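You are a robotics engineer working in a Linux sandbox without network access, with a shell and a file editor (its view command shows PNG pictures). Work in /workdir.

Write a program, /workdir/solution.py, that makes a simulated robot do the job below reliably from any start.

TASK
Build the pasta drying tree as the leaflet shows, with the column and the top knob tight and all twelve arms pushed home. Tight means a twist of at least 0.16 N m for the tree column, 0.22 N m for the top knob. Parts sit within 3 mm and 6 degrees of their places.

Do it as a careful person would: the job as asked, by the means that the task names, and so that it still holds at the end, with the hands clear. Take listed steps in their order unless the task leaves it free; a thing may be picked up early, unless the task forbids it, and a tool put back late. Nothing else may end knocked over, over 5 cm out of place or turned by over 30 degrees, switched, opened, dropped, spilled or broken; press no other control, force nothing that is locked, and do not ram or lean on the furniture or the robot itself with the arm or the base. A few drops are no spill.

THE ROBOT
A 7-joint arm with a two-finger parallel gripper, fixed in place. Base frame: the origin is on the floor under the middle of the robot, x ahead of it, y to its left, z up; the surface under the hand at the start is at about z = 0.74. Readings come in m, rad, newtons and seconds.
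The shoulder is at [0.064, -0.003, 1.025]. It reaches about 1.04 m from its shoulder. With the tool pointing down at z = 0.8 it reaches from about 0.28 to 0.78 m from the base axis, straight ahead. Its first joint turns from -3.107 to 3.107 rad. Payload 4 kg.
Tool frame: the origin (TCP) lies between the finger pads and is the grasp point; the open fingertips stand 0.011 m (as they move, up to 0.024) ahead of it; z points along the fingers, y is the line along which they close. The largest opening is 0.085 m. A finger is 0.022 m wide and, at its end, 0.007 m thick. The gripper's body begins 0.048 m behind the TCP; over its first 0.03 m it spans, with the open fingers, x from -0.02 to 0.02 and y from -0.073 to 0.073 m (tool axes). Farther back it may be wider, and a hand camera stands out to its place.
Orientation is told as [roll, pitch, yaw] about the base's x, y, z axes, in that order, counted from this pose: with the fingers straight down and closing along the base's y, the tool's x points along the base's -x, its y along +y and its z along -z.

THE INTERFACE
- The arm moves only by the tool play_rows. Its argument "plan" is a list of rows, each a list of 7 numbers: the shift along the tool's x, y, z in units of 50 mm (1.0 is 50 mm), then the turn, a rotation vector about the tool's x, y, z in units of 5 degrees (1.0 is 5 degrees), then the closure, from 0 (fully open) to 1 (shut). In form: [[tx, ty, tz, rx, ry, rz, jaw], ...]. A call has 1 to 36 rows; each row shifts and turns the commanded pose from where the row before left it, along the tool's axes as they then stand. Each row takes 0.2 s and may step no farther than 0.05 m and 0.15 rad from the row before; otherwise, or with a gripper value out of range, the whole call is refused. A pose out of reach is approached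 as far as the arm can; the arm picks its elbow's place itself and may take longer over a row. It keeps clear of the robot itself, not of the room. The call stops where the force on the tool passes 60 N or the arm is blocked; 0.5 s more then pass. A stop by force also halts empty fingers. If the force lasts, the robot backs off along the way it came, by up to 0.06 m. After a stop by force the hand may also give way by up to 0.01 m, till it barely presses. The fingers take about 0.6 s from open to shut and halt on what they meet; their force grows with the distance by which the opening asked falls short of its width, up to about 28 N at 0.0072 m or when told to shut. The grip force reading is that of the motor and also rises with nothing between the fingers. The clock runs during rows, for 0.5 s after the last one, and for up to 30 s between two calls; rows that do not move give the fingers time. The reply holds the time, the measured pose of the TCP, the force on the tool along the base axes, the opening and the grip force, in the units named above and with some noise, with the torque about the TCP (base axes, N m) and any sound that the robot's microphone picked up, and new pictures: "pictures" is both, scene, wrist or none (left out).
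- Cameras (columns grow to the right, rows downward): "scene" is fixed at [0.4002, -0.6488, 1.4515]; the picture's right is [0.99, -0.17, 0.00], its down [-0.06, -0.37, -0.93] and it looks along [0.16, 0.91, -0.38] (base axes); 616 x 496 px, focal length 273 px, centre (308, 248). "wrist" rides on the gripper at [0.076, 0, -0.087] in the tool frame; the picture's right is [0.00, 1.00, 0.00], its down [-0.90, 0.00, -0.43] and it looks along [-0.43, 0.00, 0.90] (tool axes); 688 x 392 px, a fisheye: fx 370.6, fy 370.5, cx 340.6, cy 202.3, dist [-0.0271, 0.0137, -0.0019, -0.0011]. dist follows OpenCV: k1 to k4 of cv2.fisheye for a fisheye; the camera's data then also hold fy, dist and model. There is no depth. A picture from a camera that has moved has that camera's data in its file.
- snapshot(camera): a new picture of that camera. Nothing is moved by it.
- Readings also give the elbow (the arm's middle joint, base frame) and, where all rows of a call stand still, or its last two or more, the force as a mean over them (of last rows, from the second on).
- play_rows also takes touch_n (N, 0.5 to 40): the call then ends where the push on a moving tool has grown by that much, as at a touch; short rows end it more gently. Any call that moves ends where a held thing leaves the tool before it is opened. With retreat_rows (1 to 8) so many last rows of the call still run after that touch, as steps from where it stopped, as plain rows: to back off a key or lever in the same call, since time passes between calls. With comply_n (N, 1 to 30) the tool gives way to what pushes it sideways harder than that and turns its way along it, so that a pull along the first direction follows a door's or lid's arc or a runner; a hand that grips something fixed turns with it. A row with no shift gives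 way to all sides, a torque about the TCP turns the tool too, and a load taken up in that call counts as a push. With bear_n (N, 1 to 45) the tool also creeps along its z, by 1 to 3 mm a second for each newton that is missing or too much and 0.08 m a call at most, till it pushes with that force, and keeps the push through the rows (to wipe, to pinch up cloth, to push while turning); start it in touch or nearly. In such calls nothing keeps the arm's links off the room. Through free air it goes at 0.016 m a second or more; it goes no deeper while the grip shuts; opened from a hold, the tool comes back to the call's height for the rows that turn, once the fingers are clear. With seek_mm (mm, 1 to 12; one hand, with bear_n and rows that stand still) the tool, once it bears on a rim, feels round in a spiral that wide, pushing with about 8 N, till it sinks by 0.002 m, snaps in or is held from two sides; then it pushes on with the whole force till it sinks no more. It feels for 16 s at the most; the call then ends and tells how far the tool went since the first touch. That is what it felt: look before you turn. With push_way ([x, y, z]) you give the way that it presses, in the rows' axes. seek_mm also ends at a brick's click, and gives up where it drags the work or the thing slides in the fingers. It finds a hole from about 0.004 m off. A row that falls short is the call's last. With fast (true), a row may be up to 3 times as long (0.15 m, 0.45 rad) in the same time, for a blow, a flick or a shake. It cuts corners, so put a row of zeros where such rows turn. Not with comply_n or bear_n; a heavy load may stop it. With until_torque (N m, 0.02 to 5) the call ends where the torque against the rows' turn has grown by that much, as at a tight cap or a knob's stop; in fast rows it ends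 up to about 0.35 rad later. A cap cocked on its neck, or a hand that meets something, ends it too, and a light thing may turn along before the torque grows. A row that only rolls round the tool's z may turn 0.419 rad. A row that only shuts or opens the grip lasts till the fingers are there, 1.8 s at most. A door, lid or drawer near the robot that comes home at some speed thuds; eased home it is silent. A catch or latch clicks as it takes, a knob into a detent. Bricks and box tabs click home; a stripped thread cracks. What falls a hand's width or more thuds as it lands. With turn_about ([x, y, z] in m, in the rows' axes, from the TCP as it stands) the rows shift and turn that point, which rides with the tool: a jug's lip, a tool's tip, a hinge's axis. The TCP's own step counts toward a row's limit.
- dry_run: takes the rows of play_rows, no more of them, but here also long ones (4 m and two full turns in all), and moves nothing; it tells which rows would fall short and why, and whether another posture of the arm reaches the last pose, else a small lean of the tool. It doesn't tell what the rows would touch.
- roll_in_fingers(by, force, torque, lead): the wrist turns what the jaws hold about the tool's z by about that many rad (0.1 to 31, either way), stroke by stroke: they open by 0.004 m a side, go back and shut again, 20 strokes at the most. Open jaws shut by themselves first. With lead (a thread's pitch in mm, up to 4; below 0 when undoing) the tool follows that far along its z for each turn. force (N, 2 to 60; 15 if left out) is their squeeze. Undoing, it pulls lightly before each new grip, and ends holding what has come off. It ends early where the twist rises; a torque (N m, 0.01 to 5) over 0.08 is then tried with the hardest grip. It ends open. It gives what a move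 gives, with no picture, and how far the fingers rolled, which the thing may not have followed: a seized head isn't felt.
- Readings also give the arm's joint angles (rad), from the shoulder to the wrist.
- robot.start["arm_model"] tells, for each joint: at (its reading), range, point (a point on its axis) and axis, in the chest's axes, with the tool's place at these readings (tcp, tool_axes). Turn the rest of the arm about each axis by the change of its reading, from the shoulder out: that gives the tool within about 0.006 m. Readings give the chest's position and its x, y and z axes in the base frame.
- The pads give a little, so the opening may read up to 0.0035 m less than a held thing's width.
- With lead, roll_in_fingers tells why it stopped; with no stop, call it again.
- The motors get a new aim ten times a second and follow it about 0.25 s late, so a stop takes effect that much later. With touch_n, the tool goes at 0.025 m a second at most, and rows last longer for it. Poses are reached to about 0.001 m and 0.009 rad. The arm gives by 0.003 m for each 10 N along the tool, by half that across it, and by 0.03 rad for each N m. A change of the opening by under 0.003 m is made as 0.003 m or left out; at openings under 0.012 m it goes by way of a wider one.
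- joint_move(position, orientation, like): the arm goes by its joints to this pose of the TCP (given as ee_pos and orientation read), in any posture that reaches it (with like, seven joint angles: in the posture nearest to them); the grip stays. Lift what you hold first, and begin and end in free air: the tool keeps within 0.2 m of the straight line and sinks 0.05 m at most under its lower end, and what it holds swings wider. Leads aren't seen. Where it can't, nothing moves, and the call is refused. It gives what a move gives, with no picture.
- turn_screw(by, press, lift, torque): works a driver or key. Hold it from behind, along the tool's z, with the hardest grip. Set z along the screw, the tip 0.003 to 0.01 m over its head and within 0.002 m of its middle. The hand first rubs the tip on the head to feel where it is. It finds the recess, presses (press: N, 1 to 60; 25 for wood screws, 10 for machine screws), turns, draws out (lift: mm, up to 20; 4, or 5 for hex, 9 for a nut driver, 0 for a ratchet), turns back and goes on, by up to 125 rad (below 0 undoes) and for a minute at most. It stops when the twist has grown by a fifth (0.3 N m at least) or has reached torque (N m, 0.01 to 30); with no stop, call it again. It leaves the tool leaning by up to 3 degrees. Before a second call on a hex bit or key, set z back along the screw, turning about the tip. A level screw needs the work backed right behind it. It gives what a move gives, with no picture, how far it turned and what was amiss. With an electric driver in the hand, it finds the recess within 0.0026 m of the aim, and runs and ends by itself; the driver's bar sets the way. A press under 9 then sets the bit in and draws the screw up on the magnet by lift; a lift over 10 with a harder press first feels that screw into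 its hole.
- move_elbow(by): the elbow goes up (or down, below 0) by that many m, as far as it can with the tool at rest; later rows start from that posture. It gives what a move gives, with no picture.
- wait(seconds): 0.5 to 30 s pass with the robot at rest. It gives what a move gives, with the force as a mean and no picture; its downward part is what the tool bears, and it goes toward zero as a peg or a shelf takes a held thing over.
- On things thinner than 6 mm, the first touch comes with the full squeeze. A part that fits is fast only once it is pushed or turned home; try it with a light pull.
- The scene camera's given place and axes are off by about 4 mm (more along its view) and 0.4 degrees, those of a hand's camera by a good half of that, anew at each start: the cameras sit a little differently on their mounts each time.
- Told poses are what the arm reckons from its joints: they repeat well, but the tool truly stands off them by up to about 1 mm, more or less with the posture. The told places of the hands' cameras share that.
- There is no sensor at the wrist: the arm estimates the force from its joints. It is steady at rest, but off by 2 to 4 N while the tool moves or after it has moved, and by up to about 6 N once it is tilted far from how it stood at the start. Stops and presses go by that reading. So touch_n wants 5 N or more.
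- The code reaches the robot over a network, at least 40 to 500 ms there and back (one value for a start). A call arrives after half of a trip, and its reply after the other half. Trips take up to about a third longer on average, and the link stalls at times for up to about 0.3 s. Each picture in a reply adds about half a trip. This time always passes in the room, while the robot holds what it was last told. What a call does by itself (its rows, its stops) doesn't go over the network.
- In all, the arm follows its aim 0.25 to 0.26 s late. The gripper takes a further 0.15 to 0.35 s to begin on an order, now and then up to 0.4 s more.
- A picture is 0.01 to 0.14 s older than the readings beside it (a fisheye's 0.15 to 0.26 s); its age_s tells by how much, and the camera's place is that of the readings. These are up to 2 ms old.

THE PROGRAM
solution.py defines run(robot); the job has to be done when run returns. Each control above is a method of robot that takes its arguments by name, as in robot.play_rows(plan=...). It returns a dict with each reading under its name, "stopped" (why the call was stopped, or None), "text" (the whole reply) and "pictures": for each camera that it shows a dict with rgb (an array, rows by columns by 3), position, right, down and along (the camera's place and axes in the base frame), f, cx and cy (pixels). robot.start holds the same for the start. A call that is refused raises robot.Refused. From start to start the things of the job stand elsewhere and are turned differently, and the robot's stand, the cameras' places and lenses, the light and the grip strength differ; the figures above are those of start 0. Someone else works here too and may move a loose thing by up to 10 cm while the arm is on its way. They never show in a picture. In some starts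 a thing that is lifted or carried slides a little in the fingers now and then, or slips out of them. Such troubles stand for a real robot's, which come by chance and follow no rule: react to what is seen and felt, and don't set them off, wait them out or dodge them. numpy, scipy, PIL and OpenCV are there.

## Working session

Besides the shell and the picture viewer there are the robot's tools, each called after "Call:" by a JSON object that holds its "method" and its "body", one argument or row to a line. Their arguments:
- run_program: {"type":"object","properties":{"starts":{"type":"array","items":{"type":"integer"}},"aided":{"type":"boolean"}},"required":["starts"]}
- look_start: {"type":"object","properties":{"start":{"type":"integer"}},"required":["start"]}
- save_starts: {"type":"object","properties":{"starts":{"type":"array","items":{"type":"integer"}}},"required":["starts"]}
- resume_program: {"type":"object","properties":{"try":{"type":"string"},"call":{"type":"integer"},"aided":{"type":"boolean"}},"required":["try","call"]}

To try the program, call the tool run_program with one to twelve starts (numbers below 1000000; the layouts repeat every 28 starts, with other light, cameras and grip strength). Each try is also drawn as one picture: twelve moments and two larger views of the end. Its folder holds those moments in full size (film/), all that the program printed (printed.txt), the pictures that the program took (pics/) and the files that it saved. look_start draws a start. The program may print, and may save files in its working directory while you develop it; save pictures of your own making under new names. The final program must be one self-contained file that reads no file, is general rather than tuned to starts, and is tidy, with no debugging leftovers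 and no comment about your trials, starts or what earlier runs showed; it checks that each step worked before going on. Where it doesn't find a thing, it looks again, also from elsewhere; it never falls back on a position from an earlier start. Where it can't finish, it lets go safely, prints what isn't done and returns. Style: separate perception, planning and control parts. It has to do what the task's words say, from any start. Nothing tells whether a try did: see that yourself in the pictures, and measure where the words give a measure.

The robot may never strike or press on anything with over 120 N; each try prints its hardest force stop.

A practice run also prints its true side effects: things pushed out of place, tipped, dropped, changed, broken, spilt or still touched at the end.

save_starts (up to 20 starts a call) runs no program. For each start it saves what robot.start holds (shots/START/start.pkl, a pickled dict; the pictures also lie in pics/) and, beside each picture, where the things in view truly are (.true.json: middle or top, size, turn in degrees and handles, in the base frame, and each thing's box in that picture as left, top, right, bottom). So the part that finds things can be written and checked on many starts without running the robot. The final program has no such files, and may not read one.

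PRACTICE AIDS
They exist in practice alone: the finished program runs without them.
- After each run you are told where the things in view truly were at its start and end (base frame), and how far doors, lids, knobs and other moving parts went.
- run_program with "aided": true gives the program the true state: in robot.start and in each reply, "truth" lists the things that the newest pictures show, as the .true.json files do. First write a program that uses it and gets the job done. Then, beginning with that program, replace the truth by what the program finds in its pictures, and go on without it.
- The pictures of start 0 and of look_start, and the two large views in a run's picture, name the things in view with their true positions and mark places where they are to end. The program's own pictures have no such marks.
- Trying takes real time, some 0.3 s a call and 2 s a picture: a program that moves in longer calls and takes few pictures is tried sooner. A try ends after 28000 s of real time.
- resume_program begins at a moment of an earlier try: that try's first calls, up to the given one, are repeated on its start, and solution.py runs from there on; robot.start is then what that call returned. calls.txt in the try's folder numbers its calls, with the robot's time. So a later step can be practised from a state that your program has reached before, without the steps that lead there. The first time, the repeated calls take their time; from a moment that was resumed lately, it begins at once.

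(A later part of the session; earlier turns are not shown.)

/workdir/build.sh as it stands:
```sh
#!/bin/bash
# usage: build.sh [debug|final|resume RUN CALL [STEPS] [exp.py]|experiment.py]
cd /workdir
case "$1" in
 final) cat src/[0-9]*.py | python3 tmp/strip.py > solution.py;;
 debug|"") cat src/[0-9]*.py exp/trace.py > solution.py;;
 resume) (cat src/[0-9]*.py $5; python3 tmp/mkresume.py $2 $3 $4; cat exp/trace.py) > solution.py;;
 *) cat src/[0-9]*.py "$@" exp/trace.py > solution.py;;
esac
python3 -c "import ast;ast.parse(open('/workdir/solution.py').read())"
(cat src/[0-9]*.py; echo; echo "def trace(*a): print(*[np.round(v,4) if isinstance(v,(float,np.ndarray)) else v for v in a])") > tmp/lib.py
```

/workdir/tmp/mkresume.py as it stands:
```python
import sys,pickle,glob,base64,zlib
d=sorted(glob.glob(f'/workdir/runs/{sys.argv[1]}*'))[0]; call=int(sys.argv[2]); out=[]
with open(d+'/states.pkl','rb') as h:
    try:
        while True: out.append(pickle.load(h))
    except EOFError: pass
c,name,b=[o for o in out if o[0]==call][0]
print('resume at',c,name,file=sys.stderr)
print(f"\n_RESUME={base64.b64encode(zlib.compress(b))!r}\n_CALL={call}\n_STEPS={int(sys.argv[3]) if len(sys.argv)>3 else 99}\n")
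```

```bash
cd /workdir; cut -c1-230 runs/050_start16/trace.txt
```

```text
[20 34s c0] stock c0.94 h1.00 h1.00 h1.00 s0.96 s0.88 s0.84 k1.00 a0.99 a0.99 a0.99 a0.99 a0.99 a0.98 a0.98 a0.96 a0.92 a0.91 a0.84 a0.66
[32 69s c13] stock c0.92 h1.00 h1.00 h0.96 s0.94 s0.88 s0.85 k1.00 a1.00 a0.99 a0.98 a0.98 a0.97 a0.97 a0.95 a0.95 a0.91 a0.91 a0.85 a0.65
[32 69s c13] STEP surveyed
[34 84s c23] high 85 None wb 85.16 psi 0.39 plan 0.00 ez 1.42 [1.52, 0.33, 0.05, 1.28, -0.01, 1.53, 0.01]
[35 85s c23] high 90 None wb 89.88 psi 0.19 plan 0.00 ez 1.42 [1.61, 0.33, 0.06, 1.29, -0.02, 1.53, 0.02]
[36 86s c23]    ! play_rows out of reach, approached as far as the arm can: row 2 (row 2: the arm would meet the robot's body
[36 86s c23] high 95 None wb 94.34 psi 1.13 plan -0.00 ez 1.42 [1.66, 0.32, 0.02, 1.29, -0.0, 1.52, 0.01]
[37 87s c23]    ! play_rows out of reach, approached as far as the arm can: row 1 (row 1: the arm would meet the robot's body
[37 87s c23] high 100 it fell short wb 94.29 psi 1.10 plan -0.00 ez 1.42 [1.66, 0.33, 0.02, 1.29, -0.0, 1.52, 0.01]
[38 88s c23]   lowered None wb 94.29 psi 1.10 plan -0.00 ez 1.42 [1.66, 0.33, 0.02, 1.29, -0.0, 1.52, 0.01]
[39 88s c23]    ! play_rows out of reach, approached as far as the arm can: row 1 (row 1: the arm would meet the robot's body
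[39 88s c23] high 105 it fell short wb 94.29 psi 1.10 plan -0.00 ez 1.42 [1.66, 0.33, 0.02, 1.29, -0.0, 1.52, 0.01]
[40 89s c23]   lowered None wb 94.29 psi 1.10 plan -0.00 ez 1.42 [1.66, 0.33, 0.02, 1.29, -0.0, 1.52, 0.01]
[41 90s c23]    ! play_rows out of reach, approached as far as the arm can: row 1 (row 1: the arm would meet the robot's body
[41 90s c23] high 110 it fell short wb 94.29 psi 1.10 plan -0.00 ez 1.42 [1.66, 0.33, 0.02, 1.29, -0.0, 1.52, 0.01]
[42 91s c23]   lowered None wb 94.29 psi 1.10 plan -0.00 ez 1.42 [1.66, 0.33, 0.02, 1.29, -0.0, 1.52, 0.01]
[43 92s c23]    ! play_rows out of reach, approached as far as the arm can: row 1 (row 1: the arm would meet the robot's body
[43 92s c23] high 115 it fell short wb 94.29 psi 1.10 plan -0.00 ez 1.42 [1.66, 0.33, 0.02, 1.29, -0.0, 1.52, 0.01]
[44 92s c23]   lowered None wb 94.29 psi 1.10 plan -0.00 ez 1.42 [1.66, 0.33, 0.02, 1.29, -0.0, 1.52, 0.01]
[45 93s c23]    ! play_rows out of reach, approached as far as the arm can: row 1 (row 1: the arm would meet the robot's body
[45 93s c23] high 120 it fell short wb 94.29 psi 1.10 plan -0.00 ez 1.42 [1.66, 0.33, 0.02, 1.29, -0.0, 1.52, 0.01]
[46 94s c23]   lowered None wb 94.29 psi 1.10 plan -0.00 ez 1.42 [1.66, 0.33, 0.02, 1.29, -0.0, 1.52, 0.01]
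[47 95s c23]    ! play_rows out of reach, approached as far as the arm can: row 1 (row 1: the arm would meet the robot's body
[47 95s c23] high 125 it fell short wb 94.29 psi 1.10 plan -0.00 ez 1.42 [1.66, 0.33, 0.02, 1.29, -0.0, 1.52, 0.01]
[48 96s c23]   lowered None wb 94.29 psi 1.10 plan -0.00 ez 1.42 [1.66, 0.33, 0.02, 1.29, -0.0, 1.52, 0.01]
[49 96s c23]    ! play_rows out of reach, approached as far as the arm can: row 1 (row 1: the arm would meet the robot's body
[49 96s c23] high 130 it fell short wb 94.29 psi 1.10 plan -0.00 ez 1.42 [1.66, 0.33, 0.02, 1.29, -0.0, 1.52, 0.01]
[50 97s c23]   lowered None wb 94.29 psi 1.10 plan -0.00 ez 1.42 [1.66, 0.33, 0.02, 1.29, -0.0, 1.52, 0.01]
[51 102s c23] went 1 None wb 113.39 psi 20.55 plan 19.01 ez 1.21 [1.88, 1.13, -0.34, 0.7, 0.32, 1.35, 1.06]
[53 106s c23] went 2 None wb 94.33 psi 4.43 plan -0.00 ez 1.43 [1.5, 0.31, -0.17, 2.09, -0.36, 0.77, 2.0]
[54 113s c23] went 3 None wb 102.99 psi -12.92 plan 7.86 ez 1.19 [1.88, 1.16, 0.3, 0.66, -0.97, 1.74, -1.68]
[59 123s c23] went 4 None wb 111.30 psi 12.21 plan 10.88 ez 1.37 [1.74, 0.61, -0.32, 1.65, 1.66, 1.29, -1.23]
[60 131s c24] went 5 None wb 113.15 psi 11.36 plan 9.37 ez 1.31 [1.82, 0.81, -0.24, 1.63, 1.44, 1.55, 2.51]
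[62 140s c24] went 6 None wb 81.31 psi -5.81 plan 0.00 ez 1.39 [1.58, 0.51, 0.24, 1.81, -1.09, 1.82, -0.94]
[63 146s c24] went 7 None wb 84.19 psi -2.31 plan 0.00 ez 1.30 [1.5, 0.84, 0.11, 0.71, -0.08, 1.59, 1.19]
[65 152s c24] went 8 None wb 90.64 psi -13.80 plan -0.00 ez 1.32 [1.8, 0.79, 0.37, 1.54, -0.48, 1.66, -0.81]
[66 157s c24] went 9 None wb 102.19 psi 12.98 plan 9.21 ez 1.38 [1.67, 0.55, -0.26, 0.76, 0.14, 1.84, 1.54]
[67 164s c24]    ! play_rows out of reach, approached as far as the arm can: row 18 (row 18: the arm would meet the robot's body
[68 165s c24]    ! play_rows out of reach, approached as far as the arm can: row 3 (row 3: the arm would meet the robot's body
[69 168s c24] went 10 None wb 112.57 psi 39.69 plan 37.83 ez 1.41 [0.86, 0.42, -1.66, 1.46, 0.66, 1.89, -1.96]
[71 174s c24] went 11 None wb 97.38 psi 0.50 plan 1.20 ez 1.34 [1.71, 0.71, 0.02, 1.62, 0.25, 1.02, -0.03]
[72 177s c24] went 12 None wb 104.11 psi 13.41 plan 6.50 ez 1.40 [1.47, 0.48, -0.45, 2.13, 0.37, 0.6, 0.79]
[73 181s c24] went 13 None wb 85.00 psi 3.58 plan 0.00 ez 1.40 [1.44, 0.48, -0.07, 1.37, 0.03, 1.29, -0.06]
[74 187s c24] went 14 None wb 113.50 psi 34.80 plan 30.80 ez 1.42 [1.08, 0.4, -1.38, 1.35, 0.11, 1.61, -2.33]
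[77 198s c24] went 15 None wb 128.55 psi 44.27 plan 40.75 ez 1.37 [1.67, 0.63, -1.18, 1.16, 0.58, 1.69, 2.59]
[78 206s c24] went 16 None wb 106.26 psi 6.44 plan 9.84 ez 1.26 [1.82, 0.96, -0.08, 0.83, 0.35, 1.22, -0.89]
[79 213s c25] went 17 None wb 99.40 psi 23.00 plan 5.68 ez 1.43 [1.03, 0.31, -1.02, 1.31, 0.07, 1.43, 1.66]
[80 216s c25] went 18 None wb 137.28 psi 37.38 plan 43.55 ez 1.31 [1.94, 0.84, -0.87, 1.42, 0.93, 1.33, 0.81]
[81 223s c25] went 19 None wb 103.51 psi 13.82 plan 8.13 ez 1.19 [1.74, 1.16, -0.21, 0.68, 0.97, 1.57, -0.69]
[82 231s c26] went 20 None wb 126.79 psi 39.85 plan 37.49 ez 1.38 [1.42, 0.59, -1.26, 1.65, 0.58, 1.34, 1.47]
[84 236s c26] went 21 None wb 87.70 psi 11.00 plan 0.00 ez 1.37 [1.33, 0.62, -0.29, 1.81, 0.25, 0.75, 1.29]
[85 242s c26] went 22 None wb 97.23 psi 14.85 plan 2.39 ez 1.43 [1.25, 0.3, -0.63, 1.38, 0.18, 1.51, -1.12]
[87 250s c26] went 23 None wb 132.93 psi 30.75 plan 34.26 ez 1.35 [1.72, 0.68, -0.87, 2.09, 0.84, 1.04, 1.11]
[88 254s c26] went 24 None wb 104.71 psi 12.39 plan 12.86 ez 1.43 [1.27, 0.28, -0.67, 2.14, 0.24, 0.78, 0.28]
[89 260s c26] went 25 None wb 108.86 psi -1.91 plan 8.17 ez 1.31 [1.94, 0.83, 0.08, 1.38, -0.17, 0.65, -1.9]
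[90 265s c26] went 26 None wb 125.94 psi 14.57 plan 19.24 ez 1.34 [1.96, 0.74, -0.35, 1.84, 0.9, 1.85, -0.28]
[91 268s c26] went 27 None wb 98.14 psi 12.78 plan 2.86 ez 1.42 [1.28, 0.32, -0.56, 1.73, 0.51, 1.04, 0.0]
[92 272s c26] went 28 None wb 90.41 psi 3.34 plan -0.00 ez 1.44 [1.19, 0.08, -0.41, 1.94, 0.03, 1.13, -0.94]
[93 280s c27] went 29 None wb 124.48 psi 48.33 plan 45.45 ez 1.22 [1.88, 1.09, -0.92, 0.86, 1.09, 1.45, 2.28]
[95 288s c27] went 30 None wb 82.15 psi 4.35 plan 0.00 ez 1.34 [1.4, 0.73, -0.07, 1.24, -0.68, 1.54, 1.17]
[96 293s c27] went 31 None wb 83.87 psi 6.50 plan 0.00 ez 1.32 [1.4, 0.8, -0.12, 1.39, 0.11, 0.96, 2.56]
[97 299s c27] went 32 None wb 91.46 psi -13.93 plan -0.00 ez 1.36 [1.81, 0.63, 0.42, 1.16, -0.25, 1.41, 0.22]
[98 302s c27] went 33 None wb 87.71 psi -7.79 plan 0.00 ez 1.38 [1.7, 0.56, 0.28, 1.58, -0.92, 1.43, -0.88]
[99 305s c28] went 34 None wb 118.67 psi 19.14 plan 17.94 ez 1.38 [1.7, 0.58, -0.56, 1.72, 0.18, 1.2, -0.99]
[100 311s c28] went 35 None wb 84.99 psi -1.27 plan 0.00 ez 1.34 [1.52, 0.73, 0.07, 1.62, -0.76, 1.33, -2.9]
[102 320s c28] went 36 None wb 112.02 psi 23.43 plan 15.26 ez 1.39 [1.49, 0.52, -0.73, 1.5, 0.5, 0.98, 0.19]
[104 324s c28] went 37 None wb 91.43 psi 20.46 plan -0.00 ez 1.28 [1.5, 0.93, -0.35, 0.62, -0.02, 1.67, 1.36]
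[105 328s c28] went 38 None wb 134.42 psi 36.57 plan 36.52 ez 1.35 [1.85, 0.69, -0.94, 1.34, 0.74, 1.61, 0.59]
[107 332s c28] went 39 None wb 115.51 psi 31.87 plan 22.51 ez 1.38 [1.57, 0.57, -0.87, 1.14, 0.38, 1.9, 1.78]
[108 338s c28] went 40 None wb 108.97 psi 7.12 plan 7.93 ez 1.36 [1.78, 0.63, -0.17, 1.81, 0.6, 0.76, -1.55]
[109 343s c28] went 41 None wb 116.53 psi 39.59 plan 21.23 ez 1.22 [1.78, 1.11, -0.74, 0.92, 0.67, 1.31, 0.34]
[110 348s c29] went 42 None wb 90.92 psi 45.70 plan -0.00 ez 1.23 [1.49, 1.08, -0.76, 0.32, 0.68, 1.83, 1.05]
[111 354s c29] went 43 None wb 136.44 psi 38.12 plan 43.87 ez 1.36 [1.62, 0.66, -1.14, 1.95, 0.96, 0.77, 0.48]
[112 360s c29] went 44 None wb 103.52 psi 20.42 plan 12.44 ez 1.26 [1.74, 0.97, -0.32, 0.48, 0.26, 1.71, -1.82]
[114 366s c30] went 45 None wb 83.27 psi 10.97 plan 0.00 ez 1.27 [1.34, 0.96, -0.2, 1.41, -0.39, 1.38, -0.71]
[115 371s c31] went 46 None wb 110.48 psi 13.75 plan 12.25 ez 1.25 [1.84, 1.02, -0.24, 0.92, 0.21, 1.23, -0.32]
[116 377s c31] went 47 None wb 121.32 psi 35.79 plan 37.82 ez 1.40 [1.54, 0.48, -1.08, 1.09, 0.43, 1.78, 2.35]
[117 384s c31] went 48 None wb 84.99 psi 5.28 plan 0.00 ez 1.41 [1.35, 0.42, -0.17, 2.2, 0.14, 0.52, -0.26]
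[118 386s c31] went 49 None wb 90.57 psi 15.96 plan -0.00 ez 1.39 [1.24, 0.53, -0.49, 1.74, 0.3, 0.96, 0.55]
[119 393s c31] went 50 None wb 136.08 psi 24.88 plan 30.77 ez 1.33 [1.97, 0.78, -0.61, 1.92, 2.18, 1.3, 1.59]
[121 401s c31] went 51 None wb 118.34 psi 23.50 plan 17.26 ez 1.36 [1.7, 0.67, -0.61, 1.52, 0.42, 1.08, -0.49]
[122 404s c31] went 52 None wb 135.69 psi 26.24 plan 31.77 ez 1.34 [1.96, 0.75, -0.65, 1.7, 0.56, 0.89, -2.12]
[123 408s c31] went 53 None wb 97.34 psi 11.12 plan 1.84 ez 1.41 [1.45, 0.42, -0.37, 1.55, 0.28, 1.47, -2.4]
[124 414s c31] went 54 None wb 134.76 psi 47.93 plan 41.08 ez 1.33 [1.55, 0.78, -1.29, 1.94, 0.85, 0.83, -0.29]
[126 423s c31] went 55 None wb 92.81 psi 6.53 plan -0.00 ez 1.36 [1.54, 0.64, -0.14, 1.34, -1.27, 1.36, -1.11]
[127 429s c32] went 56 None wb 129.52 psi 27.79 plan 29.08 ez 1.34 [1.91, 0.74, -0.67, 1.31, 1.57, 1.97, 0.52]
[128 432s c32] went 57 None wb 114.58 psi 31.91 plan 17.95 ez 1.37 [1.5, 0.62, -0.88, 1.35, 1.28, 1.44, 1.36]
[130 438s c32] went 58 None wb 116.00 psi 19.11 plan 15.49 ez 1.23 [1.85, 1.05, -0.35, 1.23, -0.15, 1.55, 1.49]
[131 447s c32] went 59 None wb 105.42 psi 9.03 plan 9.34 ez 1.42 [1.56, 0.36, -0.36, 1.98, 0.18, 0.84, -2.49]
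[133 451s c32] went 60 None wb 87.07 psi 13.92 plan 0.00 ez 1.40 [1.25, 0.48, -0.42, 1.43, 0.2, 1.28, -0.95]
[134 453s c32] went 61 None wb 82.96 psi 15.49 plan 0.00 ez 1.26 [1.32, 0.97, -0.29, 1.04, 0.26, 1.15, -1.04]
[136 462s c32] went 62 None wb 138.24 psi 44.30 plan 44.59 ez 1.34 [1.62, 0.74, -1.24, 1.94, 1.15, 1.04, 1.61]
[138 472s c32] went 63 None wb 100.41 psi 21.38 plan 6.51 ez 1.42 [1.34, 0.39, -0.7, 1.09, 0.26, 1.74, -2.12]
[139 476s c32] went 64 None wb 104.90 psi 14.39 plan 14.44 ez 1.44 [1.0, 0.21, -1.0, 1.66, 1.0, 1.25, -0.86]
[141 479s c32] went 65 None wb 87.18 psi 17.09 plan 0.00 ez 1.43 [0.72, 0.27, -0.99, 1.81, 0.59, 0.43, -0.57]
[143 486s c33] went 66 None wb 145.65 psi 39.84 plan 43.99 ez 1.34 [1.93, 0.75, -1.04, 1.65, 1.52, 1.34, -2.81]
[145 494s c33] went 67 None wb 140.01 psi 47.56 plan 44.74 ez 1.34 [1.77, 0.72, -1.26, 1.46, 0.69, 1.44, 0.74]
[147 500s c33] went 68 None wb 92.67 psi 20.75 plan -0.00 ez 1.41 [1.24, 0.4, -0.65, 1.07, 0.24, 1.74, 2.66]
[148 505s c33] went 69 None wb 84.62 psi 5.09 plan 0.00 ez 1.43 [1.3, 0.3, -0.22, 2.12, -0.33, 0.59, 0.61]
[149 508s c33] went 70 None wb 82.50 psi -6.35 plan 0.00 ez 1.33 [1.52, 0.77, 0.2, 0.87, -0.14, 1.52, -0.42]
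[150 515s c33] went 71 None wb 113.70 psi 6.59 plan 16.06 ez 1.31 [1.94, 0.82, -0.11, 0.99, 1.39, 1.52, 2.85]
[151 520s c33] went 72 None wb 80.67 psi 19.15 plan 0.00 ez 1.35 [1.32, 0.7, -0.34, 0.5, 0.23, 1.96, 1.83]
[152 526s c33] went 73 None wb 112.32 psi 19.31 plan 17.67 ez 1.39 [1.68, 0.53, -0.52, 1.15, 0.94, 1.06, -2.37]
[154 532s c33] went 74 None wb 98.81 psi 26.95 plan 6.59 ez 1.43 [0.53, 0.29, -1.56, 1.48, 0.58, 1.56, 0.52]
[157 540s c33] went 75 None wb 120.86 psi 28.13 plan 23.86 ez 1.38 [1.63, 0.58, -0.81, 1.44, 0.72, 1.4, 2.18]
[158 542s c33] went 76 None wb 109.00 psi 28.17 plan 18.28 ez 1.37 [1.65, 0.61, -0.65, 0.77, 0.68, 1.82, 2.0]
[160 547s c33] went 77 None wb 96.47 psi 13.01 plan 1.14 ez 1.39 [1.48, 0.54, -0.34, 1.3, -0.62, 1.46, 1.58]
[161 550s c33] went 78 None wb 100.58 psi 18.38 plan 6.66 ez 1.38 [1.58, 0.57, -0.42, 0.8, -0.08, 1.76, 2.4]
[162 555s c33] went 79 None wb 110.29 psi 13.17 plan 19.58 ez 1.35 [1.84, 0.69, -0.25, 0.71, 0.16, 1.76, -0.02]
[163 558s c33] went 80 None wb 105.78 psi 2.35 plan 18.10 ez 1.26 [1.85, 0.98, 0.04, 0.43, -0.03, 1.74, -1.58]
[173 575s c33] went 81 None wb 106.69 psi 1.35 plan 3.90 ez 1.19 [1.86, 1.16, 0.0, 1.52, -0.59, 1.69, 2.73]
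[174 583s c33] went 82 None wb 127.28 psi 18.00 plan 23.48 ez 1.33 [1.96, 0.75, -0.42, 1.57, 0.36, 0.9, -1.57]
[176 590s c33] went 83 None wb 96.61 psi 16.23 plan 2.17 ez 1.44 [0.77, 0.21, -1.12, 1.57, 0.19, 1.48, 1.48]
[177 592s c33] went 84 None wb 116.18 psi 16.02 plan 13.15 ez 1.35 [1.76, 0.68, -0.4, 1.72, 0.35, 0.81, -0.06]
[178 597s c33] went 85 None wb 132.07 psi 40.59 plan 38.83 ez 1.29 [1.88, 0.89, -0.89, 1.27, 0.69, 1.29, 1.5]
[179 600s c33] went 86 None wb 132.82 psi 50.62 plan 44.21 ez 1.35 [1.5, 0.71, -1.44, 1.64, 0.7, 1.43, 2.72]
[181 606s c33] went 87 None wb 98.67 psi 13.01 plan 2.23 ez 1.37 [1.51, 0.63, -0.34, 1.56, 0.15, 1.28, 1.74]
[183 615s c34] went 88 None wb 107.40 psi 8.13 plan 10.79 ez 1.36 [1.79, 0.65, -0.16, 1.08, 0.1, 1.41, -2.8]
[185 624s c34] went 89 None wb 94.68 psi 13.00 plan -0.00 ez 1.36 [1.42, 0.65, -0.34, 1.82, 0.24, 1.02, 0.52]
[187 632s c34] went 90 None wb 93.39 psi 10.11 plan -0.00 ez 1.44 [0.99, 0.21, -0.73, 2.09, 1.08, -0.56, -0.28]
```

```bash
cd /workdir; ./build.sh; rm -rf tmp/src_051; cp -r src tmp/src_051
```

```text
(no output)
```

Call:
{"method": "run_program", "body": {
  "starts": [16,17]
}}

```text
start 16: the program ran to its end; ended at 1738 s after 757 calls; force stops 0; side effects: none; picture: runs/051_start16/film.png
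truly, at the start (base frame, m): marble base middle [0.111, 0.317, 0.759], turned -129.0 degrees; arm hub middle [-0.255, 0.381, 0.754], turned -114.0 degrees; tree spacer middle [0.21, 0.516, 0.75], turned -28.0 degrees; drying arm middle [-0.068, 0.516, 0.746], turned -87.0 degrees; drying arm middle [0.054, 0.487, 0.746], turned 13.0 degrees; drying arm middle [-0.234, 0.52, 0.762], turned 94.0 degrees; drying arm middle [-0.392, 0.442, 0.746], turned 166.0 degrees; arm hub middle [-0.363, 0.347, 0.754], turned 35.0 degrees; tree spacer middle [0.596, 0.275, 0.75], turned 45.0 degrees; drying arm middle [-0.148, 0.525, 0.762], turned 94.0 degrees; drying arm middle [-0.387, 0.577, 0.746], turned -115.0 degrees; drying arm middle [0.42, 0.497, 0.752], turned -175.0 degrees; drying arm middle [0.379, 0.348, 0.746], turned -174.0 degrees; arm hub middle [-0.079, 0.375, 0.754], turned 121.0 degrees; tree spacer middle [0.564, 0.354, 0.75], turned 5.0 degrees; drying arm middle [0.222, 0.629, 0.746], turned 156.0 degrees
truly, at the end (base frame, m): marble base middle [0.111, 0.317, 0.759], turned -129.0 degrees; arm hub middle [0.111, 0.318, 0.994], turned 158.0 degrees; drying arm middle [0.148, 0.399, 0.989], turned 65.0 degrees; drying arm middle [0.2, 0.321, 0.894], turned 2.0 degrees; drying arm middle [0.062, 0.393, 0.941], turned -58.0 degrees; drying arm middle [0.195, 0.286, 0.989], turned 160.0 degrees; arm hub middle [0.11, 0.318, 0.946], turned -54.0 degrees; tree spacer middle [0.111, 0.317, 1.018], turned 97.0 degrees; drying arm middle [0.115, 0.227, 0.893], turned -88.0 degrees; drying arm middle [0.076, 0.236, 0.991], turned -114.0 degrees; drying arm middle [0.183, 0.37, 0.941], turned -145.0 degrees; drying arm middle [0.019, 0.31, 0.893], turned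 4.0 degrees; arm hub middle [0.111, 0.317, 0.898], turned 5.0 degrees; drying arm middle [0.167, 0.248, 0.941], turned 130.0 degrees; drying arm middle [0.029, 0.354, 0.989], turned -24.0 degrees; drying arm middle [0.103, 0.407, 0.893], turned 95.0 degrees
Trouble while fitting arm 4 of the top hub: the fingers closed to 0 mm and not on the arm.
Trouble while fitting arm 4 of the top hub: the fingers closed to 0 mm and not on the arm.
Trouble while fitting arm 4 of the top hub: the fingers closed to 0 mm and not on the arm.
The tree is built.

start 17: the program ran to its end; ended at 1773 s after 779 calls; force stops 0; side effects: none; picture: runs/051_start17/film.png
truly, at the start (base frame, m): marble base middle [0.455, 0.07, 0.759], turned -90.0 degrees; arm hub middle [0.365, 0.499, 0.754], turned 167.0 degrees; tree spacer middle [0.645, 0.022, 0.75], turned 171.0 degrees; drying arm middle [0.482, 0.587, 0.75], turned -82.0 degrees; drying arm middle [0.545, 0.376, 0.752], turned -75.0 degrees; drying arm middle [0.628, 0.461, 0.757], turned -151.0 degrees; drying arm middle [0.258, 0.365, 0.746], turned 102.0 degrees; arm hub middle [0.297, 0.058, 0.754], turned 146.0 degrees; tree spacer middle [0.355, -0.313, 0.75], turned -174.0 degrees; drying arm middle [0.672, 0.19, 0.746], turned 96.0 degrees; drying arm middle [0.458, 0.29, 0.755], turned 1.0 degrees; drying arm middle [0.393, -0.066, 0.746], turned 12.0 degrees; drying arm middle [0.637, -0.094, 0.746], turned -94.0 degrees; arm hub middle [0.399, 0.206, 0.754], turned 166.0 degrees; tree spacer middle [0.269, -0.061, 0.75], turned -99.0 degrees; drying arm middle [0.405, -0.414, 0.746], turned -5.0 degrees
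truly, at the end (base frame, m): marble base middle [0.448, 0.054, 0.759], turned -90.0 degrees; arm hub middle [0.448, 0.055, 0.994], turned 134.0 degrees; drying arm middle [0.385, -0.008, 0.989], turned -136.0 degrees; drying arm middle [0.423, 0.141, 0.941], turned -74.0 degrees; drying arm middle [0.511, -0.009, 0.991], turned -45.0 degrees; drying arm middle [0.362, 0.031, 0.941], turned -164.0 degrees; arm hub middle [0.449, 0.054, 0.898], turned 167.0 degrees; tree spacer middle [0.448, 0.055, 1.018], turned -160.0 degrees; drying arm middle [0.362, 0.075, 0.893], turned -14.0 degrees; drying arm middle [0.537, 0.034, 0.893], turned -12.0 degrees; drying arm middle [0.472, 0.141, 0.893], turned 75.0 degrees; drying arm middle [0.433, -0.034, 0.894], turned -100.0 degrees; arm hub middle [0.448, 0.055, 0.946], turned -74.0 degrees; drying arm middle [0.514, 0.115, 0.989], turned 42.0 degrees; drying arm middle [0.473, -0.031, 0.941], turned -74.0 degrees; drying arm middle [0.386, 0.118, 0.991], turned 135.0 degrees
Trouble while setting the column on its stud: the column does not go on its post.
Trouble while setting the column on its stud: the base was not found.
Trouble while setting the column on its stud: the column is no longer where it was seen.
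Trouble while setting the column on its stud: the column is not on the tree.
Trouble while fitting arm 1 of the bottom hub: the fingers closed to 0 mm and not on the arm.
The tree is built.
```

```bash
cd /workdir; grep -n -B8 -A8 "TROUBLE" runs/051_start17/trace.txt | cut -c1-220 | head -150; grep -c '!' runs/051_start1*/trace.txt
```

```text
28-[94 172s c43] peck [-3.6 -1.8 -0. ] 5.67 [ 1.5 -0.7  3.1]
29-[97 176s c43] peck [ 3.6 -1.8  0. ] 5.62 [1.2 0.1 1.8]
30-[100 179s c43] peck [-3.6  1.8  0. ] 4.24 [ 2.6 -0.8  0.7]
31-[103 182s c43] peck [3.6 1.8 0. ] 5.61 [1.9 0.9 1.4]
32-[106 185s c43] peck [ 0.  -5.4  0. ] 5.23 [ 1.3 -0.2  0.6]
33-[109 188s c43] peck [-0.   5.4  0. ] 5.32 [ 1.6 -0.9  1. ]
34-[112 191s c43] peck [-3.6 -3.6 -0. ] -3.67 [1.8 1.4 2.4]
35-[115 194s c43] peck [ 3.6 -3.6  0. ] 5.03 [1.  0.5 0.5]
36:[117 196s c43] TROUBLE the column does not go on its post
37:[140 229s c43] TROUBLE the base was not found
38-[161 261s c45] stock h1.00 h1.00 h1.00 s0.96 s0.95 s0.95 k1.00 a1.00 a1.00 a0.99 a0.99 a0.98 a0.98 a0.96 a0.93 a0.89 a0.87 a0.87 a0.86
39-[167 283s c58] pick column 1.55 lean 0.85 [ 8.8  0.  70.7]
40-[169 285s c58]    sighted column 0.82 [-1.  12.2  0.4]
41:[169 285s c58] TROUBLE the column is no longer where it was seen
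42-[189 313s c58] stock c0.92 h1.00 h0.99 h0.99 s0.96 s0.94 s0.92 k1.00 a1.00 a0.99 a0.99 a0.98 a0.98 a0.97 a0.96 a0.95 a0.92 a0.90 a0.76 a0.67
43-[189 313s c58] pick column 1.55 lean 0.85 [ 8.8  0.  70.7]
44-[191 336s c74]    sighted column 0.86 [2.3 1.2 0.6]
45-[191 336s c74] refit column 0.92 [-1.5 -1.4  0. ] [0.3766 0.6122 0.88  ]
46-[191 336s c74]    anew 1.55 52.00 lean 0.85 [ 8.8  0.  70.7]
47-[197 349s c74] held column 0.01 0.12 foot [-4.8 -0.3 -1.4] tip 0.02 28.80
48-[197 349s c74]    sighted base 0.89 [1.3 0.7 0.7]
49-[198 350s c74]    ! play_rows stopped in row 3: the held thing left the tool
50-[201 354s c74]    sighted column 0.06 [ 0.6  0.  -0. ]
51-[205 361s c74]    sighted base 0.74 [0.4 0.7 0.4]
52-[205 361s c74]    sighted base 0.78 [-0.1 -0.   0.2]
53-[205 361s c74] tree [-0.4463  0.188   0.    ] [0.4481 0.0533 0.74  ]
54-[205 361s c74]    sighted column 0.09 [ 4.1 -1.  -0.6]
55-[205 361s c74]    sighted column 0.07 [0.3 0.5 0. ]
56:[205 361s c74] TROUBLE the column is not on the tree
57-[225 390s c75] stock c0.89[0.305 0.126 0.762][-0.78  0.58 -0.22] h0.98 h0.98 h0.94 s0.96 s0.95 s0.95 k1.00 a1.00 a1.00 a1.00 a1.00 a0.99 a0.98 a0.98 a0.97 a0.93 a0.91 a0.91 a0.74
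58-[225 390s c75] pick column 0.77 lean 1.05 [11.6  0.  81.8]
59-[229 415s c92] refit column 0.85 [-0.3  0.2  1.3] [0.3045 0.1265 0.7634]
60-[229 415s c92]    anew 0.86 52.00 lean 1.05 [11.6  0.  81.8]
61-[235 430s c92] held column 0.55 0.80 foot [-0.7  0.1 -1. ] tip 0.24 30.80
62-[235 430s c92]    sighted base 1.00 [ 1.  -0.1  1. ]
63-[237 433s c92] peck [ 0. -0.  0.] -7.39 [-0.6  0.6  1.2]
64-[237 433s c92] rest 1.11 [-0.6  0.6  1.2]
--
203-[450 1197s c112]    yaw -4.57 0.31 76.77
204-[450 1197s c112]    yaw -4.32 0.37 16.30
205-[450 1197s c112]    yaw -6.94 0.46 43.32
206-[450 1197s c112] STEP making room at the arms
207-[450 1197s c112] STEP fitting arm 1 of the bottom hub
208-[450 1197s c112] pick arm 1.54 lean 1.37 [21.7  0.  84.9]
209-[454 1206s c115] refit arm 1.00 [-0.9151 -0.5135  0.    ] [ 0.392  -0.0671  0.746 ]
210-[454 1206s c115]    anew 1.55 26.00 lean 1.37 [21.7  0.  84.9]
211:[459 1214s c116] TROUBLE the fingers closed to 0 mm and not on the arm
212-[483 1257s c119]    sighted tree 0.87 [ 0.7  2.3 -0.5]
213-[483 1257s c119]    sighted tree 0.92 [-0.2  1.3 -0.1]
214-[483 1257s c119] tree [-0.2409  0.7373  0.    ] [0.448  0.0541 0.74  ]
215-[483 1257s c119]    yaw -0.07 0.36 76.70
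216-[483 1257s c119]    yaw 0.38 0.42 16.68
217-[483 1257s c119]    yaw 0.65 0.53 43.97
218-[483 1257s c119] stock a1.00 a1.00 a0.99 a0.99 a0.98 a0.98 a0.97 a0.96 a0.95 a0.89 a0.84 a0.71
219-[483 1257s c119] pick arm 1.46 lean 1.27 [22.2  0.  87.2]
runs/051_start16/trace.txt:6
runs/051_start17/trace.txt:3
```

View /workdir/runs/051_start17/film.png

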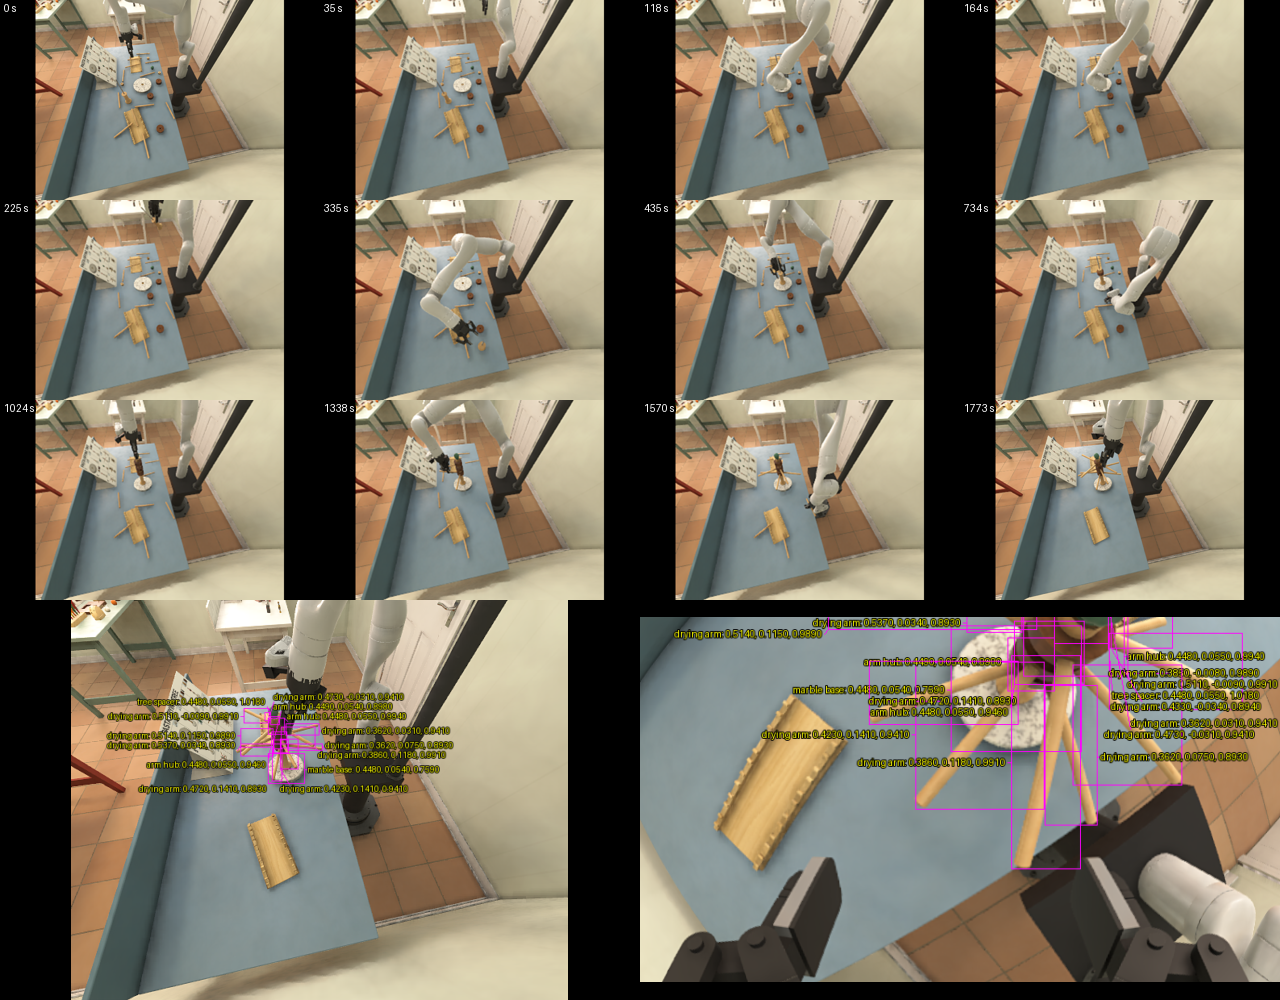

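```bash
cd /workdir; head -37 runs/051_start17/trace.txt | cut -c1-220; echo; grep -n -B5 -A3 "TROUBLE\|!" runs/051_start16/trace.txt | cut -c1-220 | head -120
```

```text
[0 0s c0] STEP looking over the table
[22 36s c1] stock c0.81 h0.99 h0.98 h0.97 s0.97 s0.95 s0.92 k1.00 a1.00 a1.00 a0.99 a0.99 a0.98 a0.98 a0.98 a0.97 a0.94 a0.93 a0.90 a0.73
[33 83s c24] stock c0.89 h0.98 h0.86 h0.86 s0.98 s0.96 s0.94 k0.99 a1.00 a1.00 a0.99 a0.98 a0.97 a0.97 a0.95 a0.95 a0.95 a0.92 a0.89 a0.73
[33 83s c24] STEP setting the column on its stud
[33 83s c24] pick column 1.54 lean 0.85 [ 8.8  0.  70.7]
[35 106s c42]    sighted column 0.88 [ 0.3  0.8 -0. ]
[35 106s c42] refit column 0.89 [0.2572 0.0657 0.    ] [0.5925 0.2155 0.88  ]
[35 106s c42]    anew 1.55 52.00 lean 0.85 [ 8.8  0.  70.7]
[41 116s c43] held column 0.09 0.77 foot [19.6  1.2  8.3] tip 0.43 30.00
[41 116s c43]    sighted base 1.00 [ 1.1 -0.2  0.9]
[43 119s c43] peck [0. 0. 0.] -0.87 [1.8 0.9 3.4]
[46 122s c43] peck [ 0.  -1.8  0. ] -0.69 [ 1.  -0.7  2. ]
[49 126s c43] peck [-0.   1.8  0. ] 4.63 [1.6 1.3 1.3]
[52 129s c43] peck [-1.8 -0.   0. ] 5.02 [0.4 0.  2.5]
[55 132s c43] peck [1.8 0.  0. ] 3.93 [-0.3  0.8  1.8]
[58 135s c43] peck [-1.8 -1.8 -0. ] 3.61 [ 1.6 -1.1  0.2]
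[61 138s c43] peck [ 1.8 -1.8  0. ] 4.73 [-0.7  1.7  1.1]
[64 141s c43] peck [-1.8  1.8  0. ] 5.33 [1.7 0.4 0.7]
[67 144s c43] peck [1.8 1.8 0. ] 4.71 [ 2.   1.3 -0.3]
[70 147s c43] peck [ 0.  -3.6  0. ] 5.33 [ 1.6 -1.1  2.2]
[73 150s c43] peck [-0.   3.6  0. ] -3.08 [1.2 3.8 0.4]
[76 154s c43] peck [-1.8 -3.6 -0. ] 4.62 [ 1.8 -0.1 -0.6]
[79 157s c43] peck [ 1.8 -3.6  0. ] 5.32 [-0.6  0.9  1.1]
[82 160s c43] peck [-1.8  3.6  0. ] 5.83 [2.5 1.1 1.5]
[85 163s c43] peck [1.8 3.6 0. ] 5.62 [ 0.6 -0.5  1. ]
[88 166s c43] peck [-3.6 -0.   0. ] 5.63 [1.1 0.2 2.1]
[91 169s c43] peck [3.6 0.  0. ] 4.53 [-0.8 -0.9  1.7]
[94 172s c43] peck [-3.6 -1.8 -0. ] 5.67 [ 1.5 -0.7  3.1]
[97 176s c43] peck [ 3.6 -1.8  0. ] 5.62 [1.2 0.1 1.8]
[100 179s c43] peck [-3.6  1.8  0. ] 4.24 [ 2.6 -0.8  0.7]
[103 182s c43] peck [3.6 1.8 0. ] 5.61 [1.9 0.9 1.4]
[106 185s c43] peck [ 0.  -5.4  0. ] 5.23 [ 1.3 -0.2  0.6]
[109 188s c43] peck [-0.   5.4  0. ] 5.32 [ 1.6 -0.9  1. ]
[112 191s c43] peck [-3.6 -3.6 -0. ] -3.67 [1.8 1.4 2.4]
[115 194s c43] peck [ 3.6 -3.6  0. ] 5.03 [1.  0.5 0.5]
[117 196s c43] TROUBLE the column does not go on its post
[140 229s c43] TROUBLE the base was not found

13-[46 114s c33]    sighted column 0.85 [0.6 0.2 0.2]
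14-[46 114s c33]    sighted tree 0.87 [0.5 0.1 0.2]
15-[46 114s c33] STEP screwing the column tight
16-[50 180s c33] rolled 12.01 False [0.1105 0.3167 1.037 ]
17-[51 236s c33] rolled 12.01 False [0.1103 0.3168 1.0344]
18:[52 260s c33]    ! roll_in_fingers stopped: the twist at the wrist rose to the torque asked for
19-[52 260s c33] rolled 1.24 True [0.1104 0.3168 1.0344]
20-[59 276s c34] tighten 0.16 stopped in row 6: the torque grew by the amount asked; the commanded pose is now the measured one [-0.1, 0.58, 0.2] [ 1.2 -3.   4.1]
21-[63 282s c34] tighten 0.12 stopped in row 5: the torque grew by the amount asked; the commanded pose is now the measured one [0.02, 0.25, 0.19] [ 2.3 -2.9 -0.1]
--
120-[183 524s c50]    sighted tree 0.68 [-0.1  0.5 -0.6]
121-[183 524s c50] STEP screwing the knob tight
122-[187 578s c51] rolled 12.01 False [0.1102 0.3166 1.0656]
123-[188 638s c51] rolled 12.01 False [0.1103 0.3163 1.0642]
124-[189 697s c51] rolled 12.01 False [0.1112 0.3167 1.0619]
125:[190 721s c51]    ! roll_in_fingers stopped: the twist at the wrist rose to the torque asked for
126-[190 721s c51] rolled 1.59 True [0.1106 0.3157 1.0622]
127-[197 734s c51] tighten 0.42 stopped in row 11: the torque grew by the amount asked; the commanded pose is now the measured one [-0.16, -0.4, -0.06] [-1.7  0.8  0.7]
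128-[201 740s c51] tighten 0.11 stopped in row 5: the torque grew by the amount asked; the commanded pose is now the measured one [0.29, -0.09, -0.04] [-0.9 -1.6  1.3]
--
327-[427 1123s c75] held arm 0.53 1.00 foot [-0.8  0.9 -0.8] tip 0.09 11.60
328-[431 1130s c75]    sitting 0 [ 91.9 100.  100. ] [0.5 0.7 0.1]
329-[431 1130s c75] held arm 0.30 0.99 foot [-0.   0.7 -0.5] tip -0.03 11.60
330-[431 1130s c75]    sighted tree 0.84 [ 0.   0.6 -0.4]
331-[431 1130s c75]    hole 0.55 0.95 -1.50 1.60
332:[432 1131s c76]    ! play_rows out of reach, approached as far as the arm can: row 1 (row 1: the arm would meet the robot's body
333:[433 1132s c76]    ! play_rows out of reach, approached as far as the arm can: row 1 (row 1: the arm would meet the robot's body
334:[434 1133s c76]    ! play_rows out of reach, approached as far as the arm can: row 1 (row 1: the arm would meet the robot's body
335-[436 1136s c76]    press 25.00 at 24.75 F [ 2.4 -0.3 -2. ]
336-[436 1136s c76] probe [0. 0. 0.]
337-[437 1138s c76]    press 14.00 at 14.47 F [-0.2 -2.8  0. ]
--
380-[490 1234s c82]    hanging 0.88 1.05 3.32 -0.74
381-[490 1234s c82] STEP fitting arm 4 of the top hub
382-[490 1234s c82] pick arm -0.73 lean 2.02 [22.3  0.  69.3]
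383-[494 1245s c83] refit arm 1.00 [-0.1373 -0.7918  0.    ] [-0.387   0.5768  0.746 ]
384-[494 1245s c83]    anew -0.69 44.00 lean 2.02 [22.3  0.  69.3]
385:[499 1254s c83] TROUBLE the fingers closed to 0 mm and not on the arm
386-[520 1289s c85]    sighted tree 0.83 [-0.2  2.1 -0.4]
387-[520 1289s c85]    sighted tree 0.81 [ 0.4  1.2 -0.7]
388-[520 1289s c85] tree [ 0.2857 -0.1378  0.    ] [0.1105 0.3173 0.74  ]
--
391-[520 1289s c85]    yaw 18.28 0.07 84.14
392-[520 1289s c85] stock a0.99
393-[520 1289s c85] pick arm 0.43 lean 1.37 [21.7  0.  84.9]
394-[525 1305s c92] refit arm 0.99 [-3.9 -0.1 -6. ] [-0.3901  0.5772  0.746 ]
395-[525 1305s c92]    anew -0.68 44.00 lean 2.02 [22.3  0.  69.3]
396:[531 1317s c93] TROUBLE the fingers closed to 0 mm and not on the arm
397-[555 1358s c95]    sighted tree 0.82 [-0.3  2.4 -0.6]
398-[555 1358s c95]    sighted tree 0.78 [ 0.2  1.4 -0.7]
399-[555 1358s c95] tree [0.173  0.0162 0.    ] [0.1107 0.3173 0.74  ]
--
402-[555 1358s c95]    yaw 24.98 0.03 0.84
403-[555 1358s c95] stock a0.98
404-[555 1358s c95] pick arm -0.16 lean 2.02 [22.3  0.  69.3]
405-[560 1375s c101] refit arm 1.00 [ 0.2857 -0.9876  0.    ] [-0.3982  0.595   0.746 ]
406-[560 1375s c101]    anew -0.14 35.00 lean 2.02 [22.3  0.  69.3]
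407:[565 1384s c101] TROUBLE the fingers closed to 0 mm and not on the arm
408:[566 1393s c101]    ! play_rows the upper arm leant on something, up to 21 N
409-[585 1420s c103]    sighted tree 0.83 [-0.2  2.4 -0.5]
410-[585 1420s c103]    sighted tree 0.81 [ 0.4  0.9 -0.4]
411-[585 1420s c103] tree [ 0.2656 -0.1302  0.    ] [0.1109 0.3172 0.74  ]
```

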